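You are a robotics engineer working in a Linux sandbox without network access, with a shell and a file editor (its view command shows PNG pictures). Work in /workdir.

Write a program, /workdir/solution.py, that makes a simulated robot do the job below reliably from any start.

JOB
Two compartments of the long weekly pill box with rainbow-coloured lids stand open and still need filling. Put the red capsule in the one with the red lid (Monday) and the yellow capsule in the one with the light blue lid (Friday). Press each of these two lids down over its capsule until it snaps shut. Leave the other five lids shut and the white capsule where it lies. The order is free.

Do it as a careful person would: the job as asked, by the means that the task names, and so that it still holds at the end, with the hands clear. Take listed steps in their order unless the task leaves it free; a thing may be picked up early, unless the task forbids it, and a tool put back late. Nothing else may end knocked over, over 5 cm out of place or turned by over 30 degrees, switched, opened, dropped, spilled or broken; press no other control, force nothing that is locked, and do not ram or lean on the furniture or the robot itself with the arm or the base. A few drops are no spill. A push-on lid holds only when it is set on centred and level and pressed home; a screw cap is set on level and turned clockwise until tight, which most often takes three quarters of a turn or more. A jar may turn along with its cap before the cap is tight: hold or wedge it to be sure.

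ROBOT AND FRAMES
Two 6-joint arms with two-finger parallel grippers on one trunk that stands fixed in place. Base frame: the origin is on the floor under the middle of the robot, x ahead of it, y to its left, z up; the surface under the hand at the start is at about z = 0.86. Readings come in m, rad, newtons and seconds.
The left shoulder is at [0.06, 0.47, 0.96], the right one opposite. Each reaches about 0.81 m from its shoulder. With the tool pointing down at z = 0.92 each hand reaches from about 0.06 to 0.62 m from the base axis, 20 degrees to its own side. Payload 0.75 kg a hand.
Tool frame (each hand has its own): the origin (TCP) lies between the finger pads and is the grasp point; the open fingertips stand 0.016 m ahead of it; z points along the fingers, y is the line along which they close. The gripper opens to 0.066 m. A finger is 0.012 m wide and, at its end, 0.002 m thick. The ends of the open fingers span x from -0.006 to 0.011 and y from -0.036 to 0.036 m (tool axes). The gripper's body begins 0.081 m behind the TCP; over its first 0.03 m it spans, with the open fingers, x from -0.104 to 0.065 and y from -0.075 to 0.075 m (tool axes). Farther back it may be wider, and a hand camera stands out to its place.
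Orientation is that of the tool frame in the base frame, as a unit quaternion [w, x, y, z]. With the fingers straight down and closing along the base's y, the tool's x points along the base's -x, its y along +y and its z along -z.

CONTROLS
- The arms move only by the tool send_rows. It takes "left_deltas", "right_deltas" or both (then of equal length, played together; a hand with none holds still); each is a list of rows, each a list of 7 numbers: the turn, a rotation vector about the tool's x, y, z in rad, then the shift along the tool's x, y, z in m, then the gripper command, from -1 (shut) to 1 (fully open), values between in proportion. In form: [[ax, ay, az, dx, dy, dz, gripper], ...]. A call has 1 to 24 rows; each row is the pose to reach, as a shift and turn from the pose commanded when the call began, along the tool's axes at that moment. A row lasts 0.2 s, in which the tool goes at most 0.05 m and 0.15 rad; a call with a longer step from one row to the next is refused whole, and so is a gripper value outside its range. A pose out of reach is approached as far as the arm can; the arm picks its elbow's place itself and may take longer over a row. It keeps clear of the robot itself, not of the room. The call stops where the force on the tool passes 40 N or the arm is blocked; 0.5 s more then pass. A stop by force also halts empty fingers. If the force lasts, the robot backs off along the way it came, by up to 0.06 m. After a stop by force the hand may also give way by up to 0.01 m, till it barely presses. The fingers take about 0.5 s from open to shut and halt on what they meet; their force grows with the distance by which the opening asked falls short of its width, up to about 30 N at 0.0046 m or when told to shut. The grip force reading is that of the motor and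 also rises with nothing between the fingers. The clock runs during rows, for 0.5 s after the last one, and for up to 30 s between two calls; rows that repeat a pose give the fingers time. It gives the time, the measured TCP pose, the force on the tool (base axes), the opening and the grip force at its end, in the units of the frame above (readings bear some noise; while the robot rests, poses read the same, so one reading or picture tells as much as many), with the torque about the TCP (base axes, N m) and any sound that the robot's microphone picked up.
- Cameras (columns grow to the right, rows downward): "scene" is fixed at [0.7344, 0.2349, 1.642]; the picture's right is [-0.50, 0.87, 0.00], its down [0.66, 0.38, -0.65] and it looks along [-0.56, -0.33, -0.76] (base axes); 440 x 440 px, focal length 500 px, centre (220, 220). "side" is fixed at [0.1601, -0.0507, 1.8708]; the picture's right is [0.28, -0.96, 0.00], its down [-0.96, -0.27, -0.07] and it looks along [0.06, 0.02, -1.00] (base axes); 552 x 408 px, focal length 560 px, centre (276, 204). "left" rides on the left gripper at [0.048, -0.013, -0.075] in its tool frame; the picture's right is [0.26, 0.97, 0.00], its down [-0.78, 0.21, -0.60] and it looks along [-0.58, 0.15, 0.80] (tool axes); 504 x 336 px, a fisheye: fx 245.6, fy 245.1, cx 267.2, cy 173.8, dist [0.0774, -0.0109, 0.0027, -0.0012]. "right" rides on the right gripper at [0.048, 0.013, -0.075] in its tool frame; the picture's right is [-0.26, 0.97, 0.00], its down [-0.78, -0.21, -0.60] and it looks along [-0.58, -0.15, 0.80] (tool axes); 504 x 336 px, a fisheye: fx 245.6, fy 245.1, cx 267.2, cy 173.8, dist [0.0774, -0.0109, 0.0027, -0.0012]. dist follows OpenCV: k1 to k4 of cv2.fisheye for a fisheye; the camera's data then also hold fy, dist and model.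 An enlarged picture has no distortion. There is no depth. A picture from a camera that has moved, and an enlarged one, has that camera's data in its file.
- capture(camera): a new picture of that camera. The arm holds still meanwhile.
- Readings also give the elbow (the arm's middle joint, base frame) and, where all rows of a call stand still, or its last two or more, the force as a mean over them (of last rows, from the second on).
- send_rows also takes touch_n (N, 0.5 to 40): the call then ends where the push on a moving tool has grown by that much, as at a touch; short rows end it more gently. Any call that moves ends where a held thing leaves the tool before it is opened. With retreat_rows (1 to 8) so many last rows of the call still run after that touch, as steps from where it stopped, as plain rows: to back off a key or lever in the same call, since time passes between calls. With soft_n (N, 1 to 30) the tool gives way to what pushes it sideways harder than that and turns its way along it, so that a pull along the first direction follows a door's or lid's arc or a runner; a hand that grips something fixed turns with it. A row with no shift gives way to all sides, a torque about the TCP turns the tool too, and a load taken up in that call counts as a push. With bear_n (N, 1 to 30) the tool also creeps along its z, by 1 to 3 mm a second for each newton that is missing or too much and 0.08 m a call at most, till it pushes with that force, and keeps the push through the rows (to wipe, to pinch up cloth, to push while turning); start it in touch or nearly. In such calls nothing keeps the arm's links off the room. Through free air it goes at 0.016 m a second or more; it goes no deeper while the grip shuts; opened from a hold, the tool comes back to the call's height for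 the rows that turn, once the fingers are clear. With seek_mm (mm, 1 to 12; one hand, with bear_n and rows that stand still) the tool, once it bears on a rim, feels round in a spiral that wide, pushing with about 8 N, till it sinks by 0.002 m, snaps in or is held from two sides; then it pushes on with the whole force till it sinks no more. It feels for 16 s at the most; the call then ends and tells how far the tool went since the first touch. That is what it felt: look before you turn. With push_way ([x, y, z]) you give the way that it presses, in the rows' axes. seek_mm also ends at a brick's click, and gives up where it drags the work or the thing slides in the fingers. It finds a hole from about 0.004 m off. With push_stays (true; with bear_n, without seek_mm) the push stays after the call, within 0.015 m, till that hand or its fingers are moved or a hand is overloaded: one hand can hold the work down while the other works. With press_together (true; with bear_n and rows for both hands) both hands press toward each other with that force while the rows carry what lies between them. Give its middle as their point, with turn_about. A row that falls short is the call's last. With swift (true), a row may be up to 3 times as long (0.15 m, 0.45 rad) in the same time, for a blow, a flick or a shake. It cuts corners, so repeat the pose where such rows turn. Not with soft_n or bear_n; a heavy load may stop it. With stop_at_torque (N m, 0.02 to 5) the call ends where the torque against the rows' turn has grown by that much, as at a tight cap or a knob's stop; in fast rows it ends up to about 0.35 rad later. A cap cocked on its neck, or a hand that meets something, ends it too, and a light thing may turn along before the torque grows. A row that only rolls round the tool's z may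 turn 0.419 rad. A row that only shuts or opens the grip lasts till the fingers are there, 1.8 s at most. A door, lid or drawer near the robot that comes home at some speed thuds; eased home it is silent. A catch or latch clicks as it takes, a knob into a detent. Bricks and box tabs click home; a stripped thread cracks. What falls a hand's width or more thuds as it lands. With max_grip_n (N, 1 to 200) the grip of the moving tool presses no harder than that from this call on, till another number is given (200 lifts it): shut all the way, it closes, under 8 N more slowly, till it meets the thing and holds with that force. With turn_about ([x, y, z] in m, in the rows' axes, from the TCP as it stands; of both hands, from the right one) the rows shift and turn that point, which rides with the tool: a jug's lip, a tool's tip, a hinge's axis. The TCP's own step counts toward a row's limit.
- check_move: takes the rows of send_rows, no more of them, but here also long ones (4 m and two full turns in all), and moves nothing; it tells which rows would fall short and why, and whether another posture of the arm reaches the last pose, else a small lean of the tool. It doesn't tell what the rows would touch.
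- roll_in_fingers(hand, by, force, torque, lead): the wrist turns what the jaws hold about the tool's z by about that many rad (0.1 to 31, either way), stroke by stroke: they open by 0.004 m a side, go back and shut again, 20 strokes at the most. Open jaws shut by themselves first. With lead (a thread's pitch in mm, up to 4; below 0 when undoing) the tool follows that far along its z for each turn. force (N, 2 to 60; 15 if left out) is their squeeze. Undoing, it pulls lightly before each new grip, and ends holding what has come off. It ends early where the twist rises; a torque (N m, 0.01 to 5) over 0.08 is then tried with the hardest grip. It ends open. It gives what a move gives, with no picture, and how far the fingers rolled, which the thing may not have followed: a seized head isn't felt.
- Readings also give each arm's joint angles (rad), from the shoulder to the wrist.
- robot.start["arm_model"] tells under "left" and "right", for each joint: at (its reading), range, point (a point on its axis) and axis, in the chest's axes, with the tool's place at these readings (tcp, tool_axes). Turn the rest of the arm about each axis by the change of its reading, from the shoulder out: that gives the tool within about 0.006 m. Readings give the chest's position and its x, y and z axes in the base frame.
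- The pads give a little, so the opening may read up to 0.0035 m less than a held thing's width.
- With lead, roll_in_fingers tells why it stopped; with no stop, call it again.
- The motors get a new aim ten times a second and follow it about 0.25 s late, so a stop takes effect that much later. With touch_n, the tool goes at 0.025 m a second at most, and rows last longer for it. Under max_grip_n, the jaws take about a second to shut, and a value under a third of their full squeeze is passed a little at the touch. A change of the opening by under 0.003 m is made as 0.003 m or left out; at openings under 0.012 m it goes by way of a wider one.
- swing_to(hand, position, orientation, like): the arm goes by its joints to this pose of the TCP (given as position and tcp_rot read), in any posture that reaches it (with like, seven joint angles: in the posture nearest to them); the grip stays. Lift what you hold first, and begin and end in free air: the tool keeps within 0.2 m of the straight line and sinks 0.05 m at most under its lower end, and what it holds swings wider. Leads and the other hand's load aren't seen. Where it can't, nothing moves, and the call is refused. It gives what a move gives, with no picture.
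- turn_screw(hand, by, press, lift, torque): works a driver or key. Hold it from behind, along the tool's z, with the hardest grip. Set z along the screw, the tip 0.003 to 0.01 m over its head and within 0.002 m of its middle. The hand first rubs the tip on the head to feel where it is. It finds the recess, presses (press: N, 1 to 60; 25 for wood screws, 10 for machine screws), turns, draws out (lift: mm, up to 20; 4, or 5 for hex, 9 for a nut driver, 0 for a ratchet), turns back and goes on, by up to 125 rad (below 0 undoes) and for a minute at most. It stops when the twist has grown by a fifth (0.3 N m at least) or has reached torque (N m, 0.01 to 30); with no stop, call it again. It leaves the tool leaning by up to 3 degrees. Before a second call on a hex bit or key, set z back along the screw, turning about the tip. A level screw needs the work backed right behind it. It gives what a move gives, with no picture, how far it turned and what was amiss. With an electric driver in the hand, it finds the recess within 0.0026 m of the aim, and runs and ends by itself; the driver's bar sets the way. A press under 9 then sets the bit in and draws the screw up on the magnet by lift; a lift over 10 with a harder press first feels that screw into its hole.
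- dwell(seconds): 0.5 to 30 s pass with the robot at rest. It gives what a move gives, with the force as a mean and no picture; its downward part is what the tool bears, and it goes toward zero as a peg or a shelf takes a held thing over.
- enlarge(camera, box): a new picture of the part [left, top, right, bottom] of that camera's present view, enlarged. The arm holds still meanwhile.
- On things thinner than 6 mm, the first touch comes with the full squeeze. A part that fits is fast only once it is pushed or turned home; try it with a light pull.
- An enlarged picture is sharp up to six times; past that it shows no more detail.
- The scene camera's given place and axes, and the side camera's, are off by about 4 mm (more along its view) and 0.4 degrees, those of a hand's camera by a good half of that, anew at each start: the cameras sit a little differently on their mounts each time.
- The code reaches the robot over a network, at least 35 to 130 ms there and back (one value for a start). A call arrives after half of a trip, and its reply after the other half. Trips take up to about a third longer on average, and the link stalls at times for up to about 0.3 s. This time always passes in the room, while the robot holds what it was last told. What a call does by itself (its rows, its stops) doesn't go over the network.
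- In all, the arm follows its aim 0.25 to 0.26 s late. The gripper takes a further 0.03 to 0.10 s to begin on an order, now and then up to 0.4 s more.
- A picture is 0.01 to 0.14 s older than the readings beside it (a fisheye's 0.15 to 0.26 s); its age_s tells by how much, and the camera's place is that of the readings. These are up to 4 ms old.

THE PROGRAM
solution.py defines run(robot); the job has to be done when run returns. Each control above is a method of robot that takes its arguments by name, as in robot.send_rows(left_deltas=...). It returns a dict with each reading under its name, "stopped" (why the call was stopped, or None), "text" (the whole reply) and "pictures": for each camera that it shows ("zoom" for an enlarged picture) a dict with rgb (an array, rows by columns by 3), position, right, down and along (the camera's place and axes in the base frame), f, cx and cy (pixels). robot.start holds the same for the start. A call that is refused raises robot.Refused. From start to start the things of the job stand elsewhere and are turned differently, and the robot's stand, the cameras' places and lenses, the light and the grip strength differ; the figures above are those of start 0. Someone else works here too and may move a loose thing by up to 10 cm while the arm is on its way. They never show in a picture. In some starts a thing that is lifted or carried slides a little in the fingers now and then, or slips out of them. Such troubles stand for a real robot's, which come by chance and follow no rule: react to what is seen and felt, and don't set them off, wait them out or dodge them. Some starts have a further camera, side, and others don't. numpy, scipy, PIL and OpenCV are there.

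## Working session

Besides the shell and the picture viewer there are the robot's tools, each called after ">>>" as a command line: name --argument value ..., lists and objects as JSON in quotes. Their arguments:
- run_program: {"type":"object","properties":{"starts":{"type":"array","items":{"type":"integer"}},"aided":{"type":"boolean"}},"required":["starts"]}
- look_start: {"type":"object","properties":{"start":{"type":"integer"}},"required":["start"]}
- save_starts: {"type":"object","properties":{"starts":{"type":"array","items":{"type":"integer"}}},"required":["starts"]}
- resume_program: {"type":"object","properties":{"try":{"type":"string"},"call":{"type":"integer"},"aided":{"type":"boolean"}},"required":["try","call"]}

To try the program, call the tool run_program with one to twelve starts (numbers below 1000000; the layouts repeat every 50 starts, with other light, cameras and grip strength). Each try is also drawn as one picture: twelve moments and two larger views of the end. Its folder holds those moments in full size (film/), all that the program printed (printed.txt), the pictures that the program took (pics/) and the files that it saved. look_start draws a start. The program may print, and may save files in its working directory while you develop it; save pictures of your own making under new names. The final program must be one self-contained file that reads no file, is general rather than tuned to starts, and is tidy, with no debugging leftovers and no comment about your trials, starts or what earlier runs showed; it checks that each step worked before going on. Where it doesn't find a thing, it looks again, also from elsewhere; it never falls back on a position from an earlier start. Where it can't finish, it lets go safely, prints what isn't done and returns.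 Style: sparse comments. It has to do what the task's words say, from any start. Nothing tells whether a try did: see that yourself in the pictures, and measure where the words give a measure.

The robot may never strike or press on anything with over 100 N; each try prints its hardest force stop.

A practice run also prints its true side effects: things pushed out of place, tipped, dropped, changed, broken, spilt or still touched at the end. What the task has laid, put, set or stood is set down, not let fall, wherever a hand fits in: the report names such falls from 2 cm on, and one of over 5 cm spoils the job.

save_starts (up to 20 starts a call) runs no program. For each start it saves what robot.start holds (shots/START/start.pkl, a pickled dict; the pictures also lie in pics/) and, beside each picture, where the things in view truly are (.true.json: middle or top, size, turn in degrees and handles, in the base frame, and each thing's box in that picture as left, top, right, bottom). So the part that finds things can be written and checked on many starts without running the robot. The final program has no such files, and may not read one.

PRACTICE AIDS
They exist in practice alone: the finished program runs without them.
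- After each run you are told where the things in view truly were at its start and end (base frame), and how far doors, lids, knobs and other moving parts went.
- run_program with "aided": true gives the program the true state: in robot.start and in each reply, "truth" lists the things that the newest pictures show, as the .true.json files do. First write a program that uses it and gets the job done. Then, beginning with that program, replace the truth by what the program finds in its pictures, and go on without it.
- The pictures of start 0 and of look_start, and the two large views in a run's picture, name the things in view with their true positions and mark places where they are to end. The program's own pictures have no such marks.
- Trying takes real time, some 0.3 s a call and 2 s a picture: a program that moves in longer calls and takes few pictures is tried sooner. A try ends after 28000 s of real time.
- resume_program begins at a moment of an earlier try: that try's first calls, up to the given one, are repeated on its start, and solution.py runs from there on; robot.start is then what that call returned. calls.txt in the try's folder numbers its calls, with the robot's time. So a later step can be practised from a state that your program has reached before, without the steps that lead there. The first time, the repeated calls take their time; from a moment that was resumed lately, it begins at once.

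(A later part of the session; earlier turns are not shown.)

```bash
cd /workdir/dev; ls; wc -l src/*; cat build.sh; cat src/d_job.py
```

```text
an1.py
an2.py
an3.py
build.sh
col.py
ed.py
exp_head.py
fing.py
geo.pkl
geo.py
hands0.png
kin.py
lay.py
lm.py
m.png
m2.png
mean_left.png
mean_right.png
mont.py
scenes0.png
scenes1.png
scenes2.png
scenes3.png
sides0.png
src
sum.py
t_k.py
t_lid.py
t_lid2.py
t_pinch.py
t_plan.py
t_press.py
t_see.py
tips.png
tips.py
tr.sh
util.py
  367 src/a_see.py
  158 src/b_arm.py
  167 src/c_plan.py
  325 src/d_job.py
   26 src/x_press.py
  120 src/z_debug.py
 1163 total
#!/bin/bash
cd /workdir/dev/src
if [ "$1" = final ]; then cat a_see.py b_arm.py c_plan.py d_job.py > ../../solution.py
else cat a_see.py b_arm.py c_plan.py d_job.py z_debug.py "$@" > ../../solution.py; fi
python3 -m py_compile ../../solution.py && wc -l ../../solution.py


# ---------------------------------------------------------------- the job

RELAY_COST = 3
HELD_WIDTHS = (0.004, 0.009)
PRESS_FORCES = (8, 12, 16, 20, 24, 28, 32)
LEANING_BACK = np.radians(106)
FIRM_SUPPORT = 60
SEARCH_PLACES = ((0.27, 0.33), (0.42, 0.33), (0.42, 0.16), (0.27, 0.08))


class Job:
    def __init__(self, robot):
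        self.robot = robot
        self.arms = [Arm(robot, name) for name in ("left", "right")]
        for arm in self.arms:
            arm.calibrate(robot.start["pictures"][arm.name])
        self.cameras = [name for name in ("side", "scene") if name in robot.start["pictures"]]
        self.box, self.views, self.misses = None, [], []
        self.open_days = {dose.day for dose in DOSES}
        self.lids = dict.fromkeys(self.open_days, WIDE_OPEN)
        self.presses = dict.fromkeys(self.open_days, 0)

    def other(self, arm):
        return self.arms[arm is self.arms[0]]

    def carrier(self):
        return next((arm for arm in self.arms if arm.opening == 0 and HELD_WIDTHS[0] < arm.width <= HELD_WIDTHS[1]), None)

    def check_hold(self, arm):
        if arm is None or arm is not self.carrier():
            raise Trouble("the capsule slipped out")
        return arm

    def rise(self, arm):
        if arm.tip[2] < TRAVEL - 0.01:
            arm.follow([backed(arm.tip, arm.axes)], step=0.015)

    def park(self, arm):
        home = np.array([0.25, 0.48 * arm.side, 1.08])
        if norm(arm.tip - home) > 0.04:
            self.rise(arm)
            arm.follow([home], pointing_down([0, 0, 0]), step=0.035)

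    def travel(self, plan, opening):
        arm = plan.arm
        if plan.tips is None:
            raise Trouble("no arm reaches there")
        self.park(self.other(arm))
        self.rise(arm)
        arm.opening = opening
        arm.go(plan.tips[0], arm.skew.T @ plan.axes[0], within=0.006, step=0.028)

    # Finding things

    def outlooks(self):
        """Views by camera: first from the fixed cameras, then from the hands above the counter."""
        for arm in self.arms:
            self.park(arm)
        yield {camera: View(self.robot.capture(camera=camera)["pictures"][camera]) for camera in self.cameras}
        for arm in self.arms:
            if arm is not self.carrier():
                self.park(self.other(arm))
                arm.opening = FULL_OPENING
                for x, y in SEARCH_PLACES:
                    arm.follow([[x, y * arm.side, 1.06]], pointing_down([0, 0, 0]), step=0.035)
                    yield {arm.name: arm.look()}

    def close_up(self, camera, view, point, size):
        shape = np.array(view.value.shape[::-1])
        half = np.clip(size * view.pixels_per_metre(point), shape[0] / 6, shape[1] - 2) / 2
        middle = np.clip(view.project(point), half, shape - half)
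        box = np.r_[middle - half, middle + half].astype(int).tolist()
        return View(self.robot.enlarge(camera=camera, box=box)["pictures"]["zoom"])

    def survey_box(self):
        for views in self.outlooks():
            boxes = [box for box in map(find_box, views.values()) if box]
            if boxes:
                self.box, self.views = max(boxes, key=lambda box: box.support), list(views.values())
                return
        raise Trouble("the pill box is not to be seen")

    def survey_capsule(self, dose):
        def trust(capsule):
            return capsule.quality * 0.6 ** sum(norm(capsule.centre - miss) < 0.02 for miss in self.misses)

        found = []
        for views in self.outlooks():
            for camera, view in views.items():
                for rough in [capsule for capsule in find_capsules(view, dose) if capsule.quality > 0.1][:3]:
                    closer = find_capsules(self.close_up(camera, view, rough.centre, 0.06), dose)
                    found += [capsule for capsule in closer if norm(capsule.centre - rough.centre) < 0.015]
            if any(trust(capsule) > 0.7 for capsule in found):
                break
        return max((capsule for capsule in found if trust(capsule) > 0.2), key=trust, default=None)

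    def spot(self, arm, dose, expected, within):
        for capsule in find_capsules(arm.look(), dose, expected.centre[2]):
            if norm(capsule.centre - expected.centre) < (within if capsule.quality > 0.3 else min(within, 0.035)):
                return capsule
        self.misses.append(expected.centre)
        raise Trouble(f"the {dose.colour} capsule is not where it was seen")

    def see_box(self, arm, day, least=FIRM_SUPPORT):
        """Measure the box from the hand, and by its level the hand's true tilt. Gives how far off it was."""
        box = find_box(arm.look(), self.box, 0.07 if np.allclose(arm.skew, np.eye(3)) else 0.01)
        if box is None or box.support < least:
            return None
        level = turn(np.cross(box.axes[:, 2], UP))
        arm.skew = level @ arm.skew
        arm.view.origin, arm.view.axes = level @ (arm.view.origin - arm.tip) + arm.tip, arm.view.axes @ level.T
        before, self.box = self.box, Box(level @ (box.origin - arm.tip) + arm.tip, level @ box.axes)
        ends = [[0, -0.06, 0], [0, 0.06, 0]]
        return norm(self.box.place(ends, day) - before.place(ends, day)).max()

    def hover(self, planner, arms, day, opening, *details):
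        """Go to a plan's first pose and plan anew from there, till the box is where the plan has it."""
        for _ in range(4):
            plan = cheapest(planner(arm, self.box, day, self.open_days, *details) for arm in arms)
            self.travel(plan, opening)
            off = self.see_box(plan.arm, day)
            if off is None:
                self.travel(plan_look(plan.arm, self.box), opening)
                off = self.see_box(plan.arm, day, least=0)
            if off is None:
                self.survey_box()
            elif off < 0.02:
                again = planner(plan.arm, self.box, day, self.open_days, *details)
                if again.tips is not None:
                    return again
        raise Trouble("the hand can't get a steady look at the box")

    def confirm_box(self, arm, day):
        if (self.see_box(arm, day) or 0) > 0.012:
            raise Trouble("the box has moved")

    # Capsules

    def touch_down(self, arm, capsule):
        """Feel for the counter on both sides of the capsule, and give the capsule at that level."""
        for depth in np.arange(0.002, 0.016, 0.003):
            target = capsule.centre - (CAPSULE_RADIUS + depth) * UP
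            arm.follow([target], step=0.005, touching=True)
            if arm.tip[2] > target[2] + 0.0028:
                break
        level = arm.tip[2] + np.min(hand_points(PICK_OPENING) @ arm.axes[2])
        return capsule._replace(centre=at_height(capsule.centre, level + CAPSULE_RADIUS))

    def pick(self, arm, dose, capsule):
        for _ in range(4):
            self.travel(plan_pick(arm, self.box, capsule, self.open_days), LOOK_OPENING)
            before, capsule = capsule, self.spot(arm, dose, capsule, 0.14)
            if norm(capsule.centre - before.centre) < 0.025 and abs(wrap(capsule.yaw - before.yaw, np.pi)) < 0.17:
                break
        arm.opening = PICK_OPENING
        for height in (0.04, 0.015):
            arm.go(backed(at_height(capsule.centre, COUNTER + 0.015), arm.axes, COUNTER + height), within=0.002, step=0.015)
            capsule = self.spot(arm, dose, capsule, 0.015)
        for shift in range(3):
            if shift:
                arm.follow([arm.tip + 0.01 * UP, capsule.centre + 0.007 * UP], step=0.005)
            capsule = self.spot(arm, dose, self.touch_down(arm, capsule), 0.02)
            if norm((capsule.centre - arm.tip)[:2]) < 0.0035:
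                break
        arm.grip(0)
        for _ in range(2):
            if arm.width > HELD_WIDTHS[1]:  # the fingertips drag on the counter
                arm.follow([arm.tip + 0.0007 * UP], touching=True)
        if self.carrier() is not arm:
            arm.grip(PICK_OPENING)
            raise Trouble(f"the fingers missed the {dose.colour} capsule")
        self.rise(arm)

    def lay_down(self, arm):
        """Lay the held capsule on the counter where both arms can take it."""
        options = []
        for spot in relay_spots(self.arms, self.box, self.open_days, self.views)[:4]:
            for each in self.arms:
                capsule = Capsule(spot, heading(spot - each.shoulder), CAPSULE_LENGTH, 1)
                give, take = (plan_pick(hand, self.box, capsule, self.open_days) for hand in (arm, self.other(arm)))
                options.append((give.cost + take.cost, give))
        plan = min(options, key=lambda option: option[0])[1]
        self.travel(plan, 0)
        arm.go(plan.tips[1], step=0.015)
        self.check_hold(arm)
        arm.follow([plan.tips[2] + 0.001 * UP], step=0.004, touching=True)
        arm.grip(PICK_OPENING)
        laid = Capsule(arm.tip + CAPSULE_RADIUS * UP, heading(arm.axes[:, 0]), CAPSULE_LENGTH, 1)
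        self.rise(arm)
        return laid

    def let_go(self):
        if self.carrier():
            self.lay_down(self.carrier())

    def insert(self, arm, dose):
        plan = self.hover(plan_insert, [arm], dose.day, 0)
        self.check_hold(arm)
        self.travel(plan, 0)
        arm.go(plan.tips[1], within=0.002, step=0.012)
        self.confirm_box(arm, dose.day)
        self.check_hold(arm)
        above, inside = self.box.place([[0, 0, RIM + 0.006], [0, 0, 0.012]], dose.day)
        arm.go(above, within=0.0015, step=0.005)
        arm.follow([inside], step=0.005, touching=True)
        if arm.tip[2] > self.box.origin[2] + RIM - 0.003:
            raise Trouble("the capsule doesn't go in")
        arm.grip(RELEASE_OPENING)
        arm.follow([above, backed(above, arm.axes)], step=0.012)

    def filled(self, dose):
        """Look into the compartment, from two sides if need be."""
        for planner in (plan_insert, plan_press):
            arm = self.hover(planner, self.arms, dose.day, LOOK_OPENING).arm
            if lies_in(arm.view, self.box, dose):
                return True
        return False

    def fill(self, dose):
        if not self.carrier():
            self.survey_box()
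        costs = {arm: plan_insert(arm, self.box, dose.day, self.open_days).cost for arm in self.arms}
        limit = min(costs.values()) + RELAY_COST
        if not self.carrier():
            capsule = self.survey_capsule(dose)
            if capsule is None:
                if self.filled(dose):
                    return
                raise Trouble(f"the {dose.colour} capsule is not to be seen")
            arm = min(self.arms, key=lambda arm: plan_pick(arm, self.box, capsule, self.open_days).cost + min(costs[arm], limit))
            self.pick(arm, dose, capsule)
        arm = self.check_hold(self.carrier())
        if costs[arm] > limit:
            laid = self.lay_down(arm)
            self.pick(self.other(arm), dose, self.spot(arm, dose, laid, 0.06))
            arm = self.check_hold(self.other(arm))
        self.insert(arm, dose)
        arm.grip(LOOK_OPENING)
        if not (self.see_box(arm, dose.day) is not None and lies_in(arm.view, self.box, dose) or self.filled(dose)):
            raise Trouble(f"the {dose.colour} capsule is not in its compartment")

    # Lids

    def swing_lid(self, day, angle):
        """The box is too light to push against, so the lid is turned upright between the fingers."""
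        plan = self.hover(plan_swing, self.arms, day, LOOK_OPENING, angle)
        arm, lid = plan.arm, self.box.axes @ (on_lid([0, LID_SIZE[1, 1]], angle) - HINGE)
        span = 0.8 * abs(plan.axes[1][:, 1] @ lid) + 0.003
        self.travel(plan, span + 0.02)
        arm.go(plan.tips[1], within=0.002, step=0.012)
        before = self.box.place(HINGE, day)
        self.confirm_box(arm, day)
        tips = plan.tips + self.box.place(HINGE, day) - before
        arm.go(tips[1], within=0.002, step=0.005)
        arm.grip(span)
        self.lids[day] = angle - SWING
        arm.follow(tips[2:4], arm.skew.T @ plan.axes[3], step=0.001, touching=True)
        arm.grip(span + 0.02)
        self.rise(arm)

    def press_lid(self, plan, day):
        """Stroke the lid down with shut fingers, then press harder and harder till it clicks."""
        arm, clicks, inward = plan.arm, plan.arm.clicks, self.box.axes[:, 1]
        stroke = lid_stroke(self.box, day, 0.031 if self.presses[day] % 2 else 0.034)
        self.travel(plan, 0)
        arm.follow(plan.tips[2:3])
        arm.go(stroke[0], within=0.003, step=0.012)
        self.presses[day] += 1
        try:
            arm.follow(stroke[1:], step=0.006, touching=True)
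            arm.follow([stroke[-1] - 0.004 * UP], step=0.003, touching=True)
            spot, axes = arm.tip, arm.axes
            for force in PRESS_FORCES:
                tipping, sinking = (spot - arm.tip) @ inward > 0.003, spot[2] - arm.tip[2] > 0.007
                if arm.clicks > clicks or tipping or sinking:
                    break
                arm.press(force * (0.2 * inward - UP), spot, axes)
            self.rise(arm)
        finally:
            if arm.clicks > clicks:
                self.open_days.discard(day)

    def shut(self, dose):
        day = dose.day
        for _ in range(5):
            if day not in self.open_days or self.presses[day] >= 4:
                break
            if self.lids[day] > LEANING_BACK:
                self.swing_lid(day, self.lids[day])
            plan = self.hover(plan_press, self.arms, day, LOOK_OPENING)
            angle = lid_angle(plan.arm.view, self.box, day)
            if angle is not None:
                self.lids[day] = min(angle, WIDE_OPEN)
            if self.lids[day] <= LEANING_BACK:
                self.press_lid(plan, day)

    def attempt(self, tries, step, *details):
        for _ in range(tries):
            try:
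                step(*details)
                return True
            except (Trouble, self.robot.Refused) as trouble:
                print(f"Setback: {trouble}.")
        return False


def run(robot):
    job, filled = Job(robot), set()
    for dose in DOSES:
        if job.attempt(8, job.fill, dose):
            filled.add(dose)
            job.attempt(4, job.shut, dose)
        elif not job.attempt(3, job.let_go):
            break
    for arm in job.arms:
        job.attempt(3, job.park, arm)
    for dose in DOSES:
        if dose not in filled:
            print(f"Not done: the {dose.colour} capsule is not in {dose.name}'s compartment, and that lid is still open.")
        elif dose.day in job.open_days:
            print(f"Not done: {dose.name}'s lid has not clicked shut.")
        else:
            print(f"{dose.name}: the {dose.colour} capsule is in and the lid has clicked shut.")
```

```bash
cd /workdir/dev; cat src/b_arm.py; cat src/c_plan.py
```

```text
# ---------------------------------------------------------------- moving

JOINTS = [0, 1, 3, 4, 5, 6]
WRIST_TO_TIP = TIP + [0, 0, 0.2]
LONGEST_REACH = 0.595
STIFFNESS = np.array([60, 300, 400, 15, 55, 15])  # N m/rad
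GRIP_FORCE = 10


def pointing_down(angles):
    """Tool axes for (yaw, roll, pitch); roll tilts the closing line and pitch turns about it."""
    return Rotation.from_euler("ZXY", angles).as_matrix() * [-1, 1, -1]


class Arm:
    """One arm, steered by its fingertips. It learns how far its joints trail and aims beyond."""

    def __init__(self, robot, name):
        self.robot, self.name, self.side = robot, name, 1 if name == "left" else -1
        model, chest = robot.start["arm_model"][name], np.array(robot.start["chest position"])
        self.zero, self.limits, self.pivots, self.spins = (
            np.array(model[key])[JOINTS] for key in ("at", "range", "point", "axis"))
        self.pivots += chest
        self.spins /= norm(self.spins)[:, None]
        self.shoulder = self.pivots[1]
        self.zero_axes = Rotation.from_matrix(np.transpose(model["tool_axes"])).as_matrix()
        self.zero_tip = model["tcp"] + chest + self.zero_axes @ TIP
        self.read(robot.start)
        self.aim, self.opening = self.joints, FULL_OPENING
        self.way = np.zeros(6)
        self.lag = np.tile([0.0, 1.0], (6, 1))  # each joint's bias and its share of the usual dead band
        self.doubt = np.tile(np.diag([0.008, 0.25]) ** 2, (6, 1, 1))
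        self.skew = np.eye(3)
        self.mount = self.view = None
        self.clicks = 0

    def read(self, reply):
        self.reply = reply
        self.axes = Rotation.from_quat(np.roll(reply[f"{self.name}_tcp_rot"], -1)).as_matrix()
        self.tip = reply[f"{self.name}_position"] + self.axes @ TIP
        self.joints = self.inverse(self.tip, self.axes, np.array(reply[f"{self.name}_joint angles"])[JOINTS])
        self.width = reply[f"{self.name}_grip_width"]

    def forward(self, joints):
        spin, shift, lines = np.eye(3), np.zeros(3), []
        for axis, pivot, angle in zip(self.spins, self.pivots, joints - self.zero):
            lines.append((spin @ axis, spin @ pivot + shift))
            step = turn(axis * angle)
            spin, shift = spin @ step, shift + spin @ (pivot - step @ pivot)
        tip = spin @ self.zero_tip + shift
        axes, pivots = np.swapaxes(lines, 0, 1)
        return tip, spin @ self.zero_axes, np.vstack([np.cross(axes, tip - pivots).T, axes.T])

    def inverse(self, tip, axes, joints):
        for _ in range(40):
            here, now, jacobian = self.forward(joints)
            miss = np.r_[tip - here, turn_vector(axes @ now.T)]
            if norm(miss) < 1e-5:
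                break
            step = np.linalg.solve(jacobian.T @ jacobian + 1e-6 * np.eye(6), jacobian.T @ miss)
            joints = joints + step / max(1, np.abs(step).max() / 0.3)
        return joints

    def posture(self, tip, axes, like=None):
        """Elbow-up joint angles for a pose, or None if it is out of range."""
        if like is None:
            swing = wrap(heading(tip - axes @ WRIST_TO_TIP - self.shoulder) - heading(self.pivots[4] - self.shoulder))
            twist = wrap(heading(axes[:, 1]) - heading(self.zero_axes[:, 1]) - swing)
            like = self.zero + np.array([swing, 0, 0, 0, 0, twist]) * self.spins[:, 2]
        joints = wrap(self.inverse(tip, axes, like))
        within = np.all((joints > self.limits[:, 0] + 0.02) & (joints < self.limits[:, 1] - 0.02))
        return joints if within and norm(self.forward(joints)[0] - tip) < 0.001 else None

    def band(self, tip):
        return np.array([0.0035, 0.004 + 0.036 * norm((tip - self.shoulder)[:2]), 0.01, 0.005, 0.005, 0.005])

    def learn(self):
        basis = np.column_stack([np.ones(6), self.way * self.band(self.tip)])
        surprise = self.aim - self.joints - np.sum(basis * self.lag, axis=1)
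        spread = np.einsum("jab,jb->ja", self.doubt, basis)
        gain = spread / (np.sum(spread * basis, axis=1) + 0.0015 ** 2)[:, None]
        self.lag += gain * surprise[:, None]
        self.lag[:, 1] = np.clip(self.lag[:, 1], 0.2, 2)
        self.doubt -= gain[:, :, None] * spread[:, None]

    def play(self, aims, **options):
        """Send joint aims as rows; the robot takes them relative to its last commanded pose."""
        grip = 2 * self.opening / FULL_OPENING - 1
        for first in range(0, len(aims), 24):
            chunk = aims[first:first + 24]
            (tip, axes, _), *poses = map(self.forward, [self.aim, *chunk])
            rows = [[*turn_vector(axes.T @ now), *(here - now @ TIP - tip) @ axes + TIP, grip] for here, now, _ in poses]
            self.read(self.robot.send_rows(**{f"{self.name}_deltas": np.array(rows).tolist()},
                                           max_grip_n=GRIP_FORCE, **options))
            self.aim = chunk[-1]
            self.clicks += "click" in self.reply["text"]
            if self.reply["stopped"]:
                self.aim = self.joints + self.lag[:, 0]
                self.doubt[:, 0, 0] += 0.02 ** 2
                raise Trouble(self.reply["stopped"])

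    def follow(self, tips, axes=None, step=0.02, touching=False):
        """Take the fingertips along straight lines through tips while the hand turns to axes."""
        corners = np.vstack([self.tip, tips])
        axes = self.axes if axes is None else axes
        goal = self.posture(corners[-1], axes)
        if goal is None:
            raise Trouble(f"out of the {self.name} arm's reach")
        gone = np.r_[0, np.cumsum(norm(np.diff(corners, axis=0)) + 1e-9)]
        count = int(max(gone[-1] / step, np.abs(goal - self.joints).max() / 0.1)) + 2
        shares = np.cumsum(np.minimum(np.minimum(np.arange(count) + 0.5, np.arange(count)[::-1] + 0.3), 2))
        aims, turning = [self.aim], self.joints
        for share in shares / shares[-1]:
            tip = np.array([np.interp(share * gone[-1], gone, values) for values in corners.T])
            blend = self.joints + share * (goal - self.joints)
            joints = self.inverse(tip, self.forward(blend)[1], blend)
            moved = np.abs(joints - turning) > 0.001
            self.way, turning = np.where(moved, np.sign(joints - turning), self.way), np.where(moved, joints, turning)
            aim = joints + self.lag[:, 0] + self.lag[:, 1] * self.way * self.band(tip)
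            (here, now, _), (there, then, _) = self.forward(aims[-1]), self.forward(aim)
            parts = int(max(norm(there - here) / 0.04, norm(turn_vector(now.T @ then)) / 0.135)) + 1
            aims.extend(np.linspace(aims[-1], aim, parts + 1)[1:])
        self.doubt += np.diag([0.001 + 0.02 * gone[-1], 0.03]) ** 2
        self.play(aims[1:] + aims[-1:])
        if not touching:
            self.learn()

    def go(self, tip, axes=None, within=0.004, step=0.02):
        axes = self.axes if axes is None else axes
        for _ in range(4):
            self.follow([tip], axes, step)
            if norm(self.tip - tip) < within:
                return
        if norm(self.tip - tip) > within + 0.005:
            raise Trouble(f"the {self.name} hand is held up")

    def press(self, force, spot, axes):
        """Load each joint by its share of a force on spot, so that the fingertips don't wander."""
        joints = self.inverse(at_height(spot, self.tip[2]), axes, self.joints)
        torques = force @ self.forward(joints)[2][:3]
        slack = self.lag[:, 1] * self.band(self.tip) * np.tanh(torques / 0.5)
        self.play(np.linspace(self.aim, joints + self.lag[:, 0] + slack + torques / STIFFNESS, 4)[1:])

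    def grip(self, opening):
        self.opening = opening
        self.play([self.aim] * 3)

    def calibrate(self, picture):
        given = View(picture)
        origin, axes = (given.origin - self.tip) @ self.axes + TIP, given.axes @ self.axes
        self.mount = camera_on_fingers(View(picture, origin, axes), self.width) or (origin, axes)

    def look(self):
        picture, axes = self.robot.capture(camera=self.name)["pictures"][self.name], self.skew @ self.axes
        self.view = View(picture, self.tip + axes @ (self.mount[0] - TIP), self.mount[1] @ axes.T)
        return self.view


# ---------------------------------------------------------------- planning

TRAVEL = COUNTER + 0.095
LOOK_OPENING, PICK_OPENING, RELEASE_OPENING = 0.055, 0.02, 0.0125
HAND_CAMERA = np.array([0.048, 0, -0.075])
WIDE_OPEN, SWING = np.radians([120, 36])
Block = namedtuple("Block", "centre yaw half top weight")
Plan = namedtuple("Plan", "cost arm tips axes")


def backed(tips, axes, z=TRAVEL):
    """Where the fingertips are at height z when they draw back along the fingers."""
    return tips + axes[..., 2] * (z - tips[..., 2:]) / axes[..., 2:, 2]


def hand_points(opening):
    """Points that outline the fingers, the gripper's body and the camera's line of sight."""
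    points = []
    for depth, share, side in product((0, 0.005, 0.011, 0.018, 0.027, 0.038, 0.052, 0.068), (0, 0.5, 1), (-1, 1)):
        x = np.interp(share, (0, 1), (-0.0015 - 0.33 * depth, 0.0083 + 0.214 * depth))
        points.append([x, side * (opening / 2 + 0.0018 + 0.393 * depth), 0.016 - depth])
    rail = grid((-0.035, 0, 0.035), (-0.075, -0.04, 0.04, 0.075), (-0.081, -0.11))
    spine = grid((-0.104, -0.07, 0.065), (-0.03, 0, 0.03), (-0.081, -0.11))
    return np.vstack([points, rail, spine, np.linspace(TIP, HAND_CAMERA, 8)]) - TIP


def block_at(box, day, x, y, top):
    return Block(box.place([np.mean(x), np.mean(y), 0], day), box.yaw, np.ptp([x, y], axis=1) / 2, COUNTER + top, 1)


def lid_blocks(box, days):
    return [block_at(box, day, (-0.014, 0.014), (y, y + 0.009), top)
            for day in days for y, top in ((0.02, 0.038), (0.029, 0.053), (0.038, 0.065))]


def box_blocks(box, open_days, hollow=None):
    """The box and its open lids as upright blocks; hollow is a compartment to leave free."""
    blocks = [block_at(box, day, (-0.016, 0.016), (-0.026, 0.021), LID_TOP) for day in range(7) if day != hollow]
    if hollow is not None:
        blocks += [block_at(box, hollow, (-0.016, 0.016), (y, y + 0.01), RIM) for y in (-0.028, 0.018)]
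        blocks += [block_at(box, hollow, (x, x + 0.01), (-0.02, 0.02), RIM) for x in (-0.024, 0.014)]
    return blocks + lid_blocks(box, open_days)


def gaps(points, block):
    flat = np.abs((points - block.centre) @ turn(block.yaw * UP)[:, :2]) - block.half
    return np.maximum(flat.max(axis=-1), points[..., 2] - block.top)


def blindness(box, tips, axes, opening, enough=0.6):
    """A cost for first poses from which the hand's camera sees few of the shut lids."""
    lids = np.concatenate([box.place(on_lid(LID_SPOTS[::3]), day) for day in FILLED_DAYS])
    sight = (lids - tips[:, :1]) @ axes[:, 0] + TIP - HAND_CAMERA
    x, y, _ = np.moveaxis(HAND_CAMERA + sight * (TIP - HAND_CAMERA)[2] / sight[..., 2:], -1, 0)
    beside = np.abs(y) - opening / 2
    seen = (x < 0.048) & (np.abs(y) < 0.12) & ((beside < 0) | (x > 0.008 - 0.3 * beside))
    return 6 * np.maximum(1 - seen.mean(axis=1) / enough, 0) ** 2


def back_of_counter(x):
    """Tall things may stand beyond the work, so the hand had better stay in front of it."""
    return Block(np.array([max(0.5, x + 0.04) + 0.2, 0, 0]), 0, np.array([0.2, 1]), COUNTER + 0.15, 0.25)


def choices(degrees, scale, best=0):
    return [(np.radians(angle), ((angle - best) / scale) ** 2) for angle in degrees]


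def attitudes(yaw, yaws, rolls, pitches):
    """Tool axes, both ways round, and costs for all mixes of the (angle, cost) choices."""
    mixes = grid(yaws, rolls, pitches)
    axes = pointing_down(mixes[..., 0] + [yaw, 0, 0])[:, None]
    return np.vstack([axes, axes * [-1, -1, 1]]), np.tile(mixes[..., 1].sum(axis=1), 2)


def best_plan(arm, tips, axes, costs, opening, blocks):
    """Of several series of poses, the least awkward one that is in reach and clear of the blocks."""
    axes = np.broadcast_to(axes, (*tips.shape, 3))
    reach = norm(tips - axes @ WRIST_TO_TIP - arm.shoulder).max(axis=1)
    costs = costs + (np.maximum(reach - 0.54, 0) / 0.022) ** 2
    blocks = [*blocks, back_of_counter(tips[..., 0].mean(axis=0).max())]
    tips, axes, costs = (values[reach < LONGEST_REACH] for values in (tips, axes, costs))
    outline = hand_points(opening)
    points, margin = tips[:, :, None] + outline @ np.swapaxes(axes, 2, 3), 0.004 + 0.06 * norm(outline)
    for block in blocks:
        costs += block.weight * (np.maximum(margin - gaps(points, block), 0).max(axis=(1, 2)) / 0.003) ** 2
    best = Plan(np.inf, arm, None, None)
    for choice in np.argsort(costs):
        if costs[choice] > best.cost:
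            break
        postures = [arm.posture(*pose) for pose in zip(tips[choice], axes[choice])]
        if all(joints is not None and abs(joints[5]) < 2.85 and abs(joints[5] - postures[0][5]) < 2 for joints in postures):
            cost = costs[choice] + 0.25 * abs(postures[0][5] - arm.joints[5])
            best = cheapest([best, Plan(cost, arm, tips[choice], axes[choice])])
    return best


def cheapest(plans):
    return min(plans, key=lambda plan: plan.cost)


def descent(points, axes):
    """For each attitude, the tips of a way that comes in along the fingers and then goes through points."""
    tips = np.broadcast_to(points, (len(axes), len(points), 3))
    return np.hstack([backed(tips[:, :1], axes), tips])


def plan_look(arm, box):
    """A pose near the present one that shows more of the box."""
    tips = arm.tip + grid((-0.05, -0.02, 0.02, 0.05), (-0.05, -0.02, 0.02, 0.05), [0.02])[:, None]
    axes = np.broadcast_to(arm.skew @ arm.axes, (*tips.shape, 3))
    return best_plan(arm, tips, axes, 4 * blindness(box, tips, axes, arm.opening, 1), arm.opening, [])


def plan_pick(arm, box, capsule, open_days):
    axes, costs = attitudes(capsule.yaw, choices(range(-24, 25, 12), 14), choices((-15, -8, 0, 8, 15), 11),
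                            choices(range(-30, 31, 10), 23))
    tips = descent(capsule.centre + np.outer([0.011, -CAPSULE_RADIUS], UP), axes)
    return best_plan(arm, tips, axes, costs, PICK_OPENING, box_blocks(box, open_days))


def plan_insert(arm, box, day, open_days):
    yaws = [(angle, 1.5 * np.cos(angle) ** 2) for angle in np.radians(range(0, 180, 15))]
    axes, costs = attitudes(box.yaw, yaws, choices(range(-20, 21, 10), 15), choices(range(-30, 31, 10), 23))
    tips = descent(box.place([[0, 0, RIM + 0.013], [0, 0, 0.012]], day), axes)
    return best_plan(arm, tips, axes, costs + blindness(box, tips, axes, 0), 2 * CAPSULE_RADIUS,
                     box_blocks(box, open_days, day))


def plan_swing(arm, box, day, open_days, angle):
    """Poses to straddle the open lid, turn with it about its hinge till it is upright, and leave."""
    axes, costs = attitudes(box.yaw, [(0, 0)], choices(range(-30, 16, 5), 15, -15), choices(range(-20, 21, 10), 20))
    hinge, edge = box.place([HINGE, on_lid([0, LID_SIZE[1, 1]], angle)], day)
    foot, closing = hinge + 0.2 * (edge - hinge), axes[..., 1]
    grip = foot + closing * (closing @ (edge - foot))[..., None] / 2
    swings = [turn(box.axes[:, 0] * share * SWING) for share in (0, 0, 0.5, 1, 1)]
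    tips = np.hstack([(grip - hinge) @ swing.T + hinge for swing in swings])
    axes = np.hstack([swing @ axes for swing in swings])
    tips[:, [0, -1]] = backed(tips[:, [0, -1]], axes[:, [0, -1]])
    return best_plan(arm, tips, axes, costs + blindness(box, tips, axes, LOOK_OPENING), 0.035,
                     lid_blocks(box, open_days - {day}))


def lid_stroke(box, day, lever=0.034):
    """The fingertips' way from behind the upright lid, ever downward, to its front end."""
    arc = np.radians(np.arange(75, 0, -10))
    spots = [(0.041, 0.062), *zip(HINGE[1] - lever * np.cos(arc), HINGE[2] + 0.002 + 0.034 * np.sin(arc))]
    return box.place([[0, y, z] for y, z in spots], day)


def plan_press(arm, box, day, open_days):
    leans = choices(range(-20, 21, 10), 18)
    axes, costs = attitudes(box.yaw, choices((-30, 0, 30), 25), leans, leans)
    first, last = lid_stroke(box, day)[[0, -1]]
    tips = descent([last, first + 0.025 * UP, first], axes)
    return best_plan(arm, tips, axes, costs + blindness(box, tips, axes, LOOK_OPENING), 0, lid_blocks(box, open_days - {day}))


def relay_spots(arms, box, open_days, views):
    """Bare places on the counter that both arms reach, best first."""
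    spots = grid(np.arange(0.3, 0.47, 0.02), np.arange(-0.2, 0.21, 0.02), [COUNTER + CAPSULE_RADIUS])
    costs = sum((np.maximum(norm(spots + WRIST_TO_TIP - arm.shoulder) - 0.55, 0) / 0.04) ** 2 for arm in arms)
    room = np.min([gaps(spots, block) for block in box_blocks(box, open_days)], axis=0)
    costs += (np.maximum(0.06 - room, 0) / 0.012) ** 2 + (np.mean([clutter(view, spots) for view in views], axis=0) / 0.04) ** 2
    return spots[np.argsort(costs)]
```

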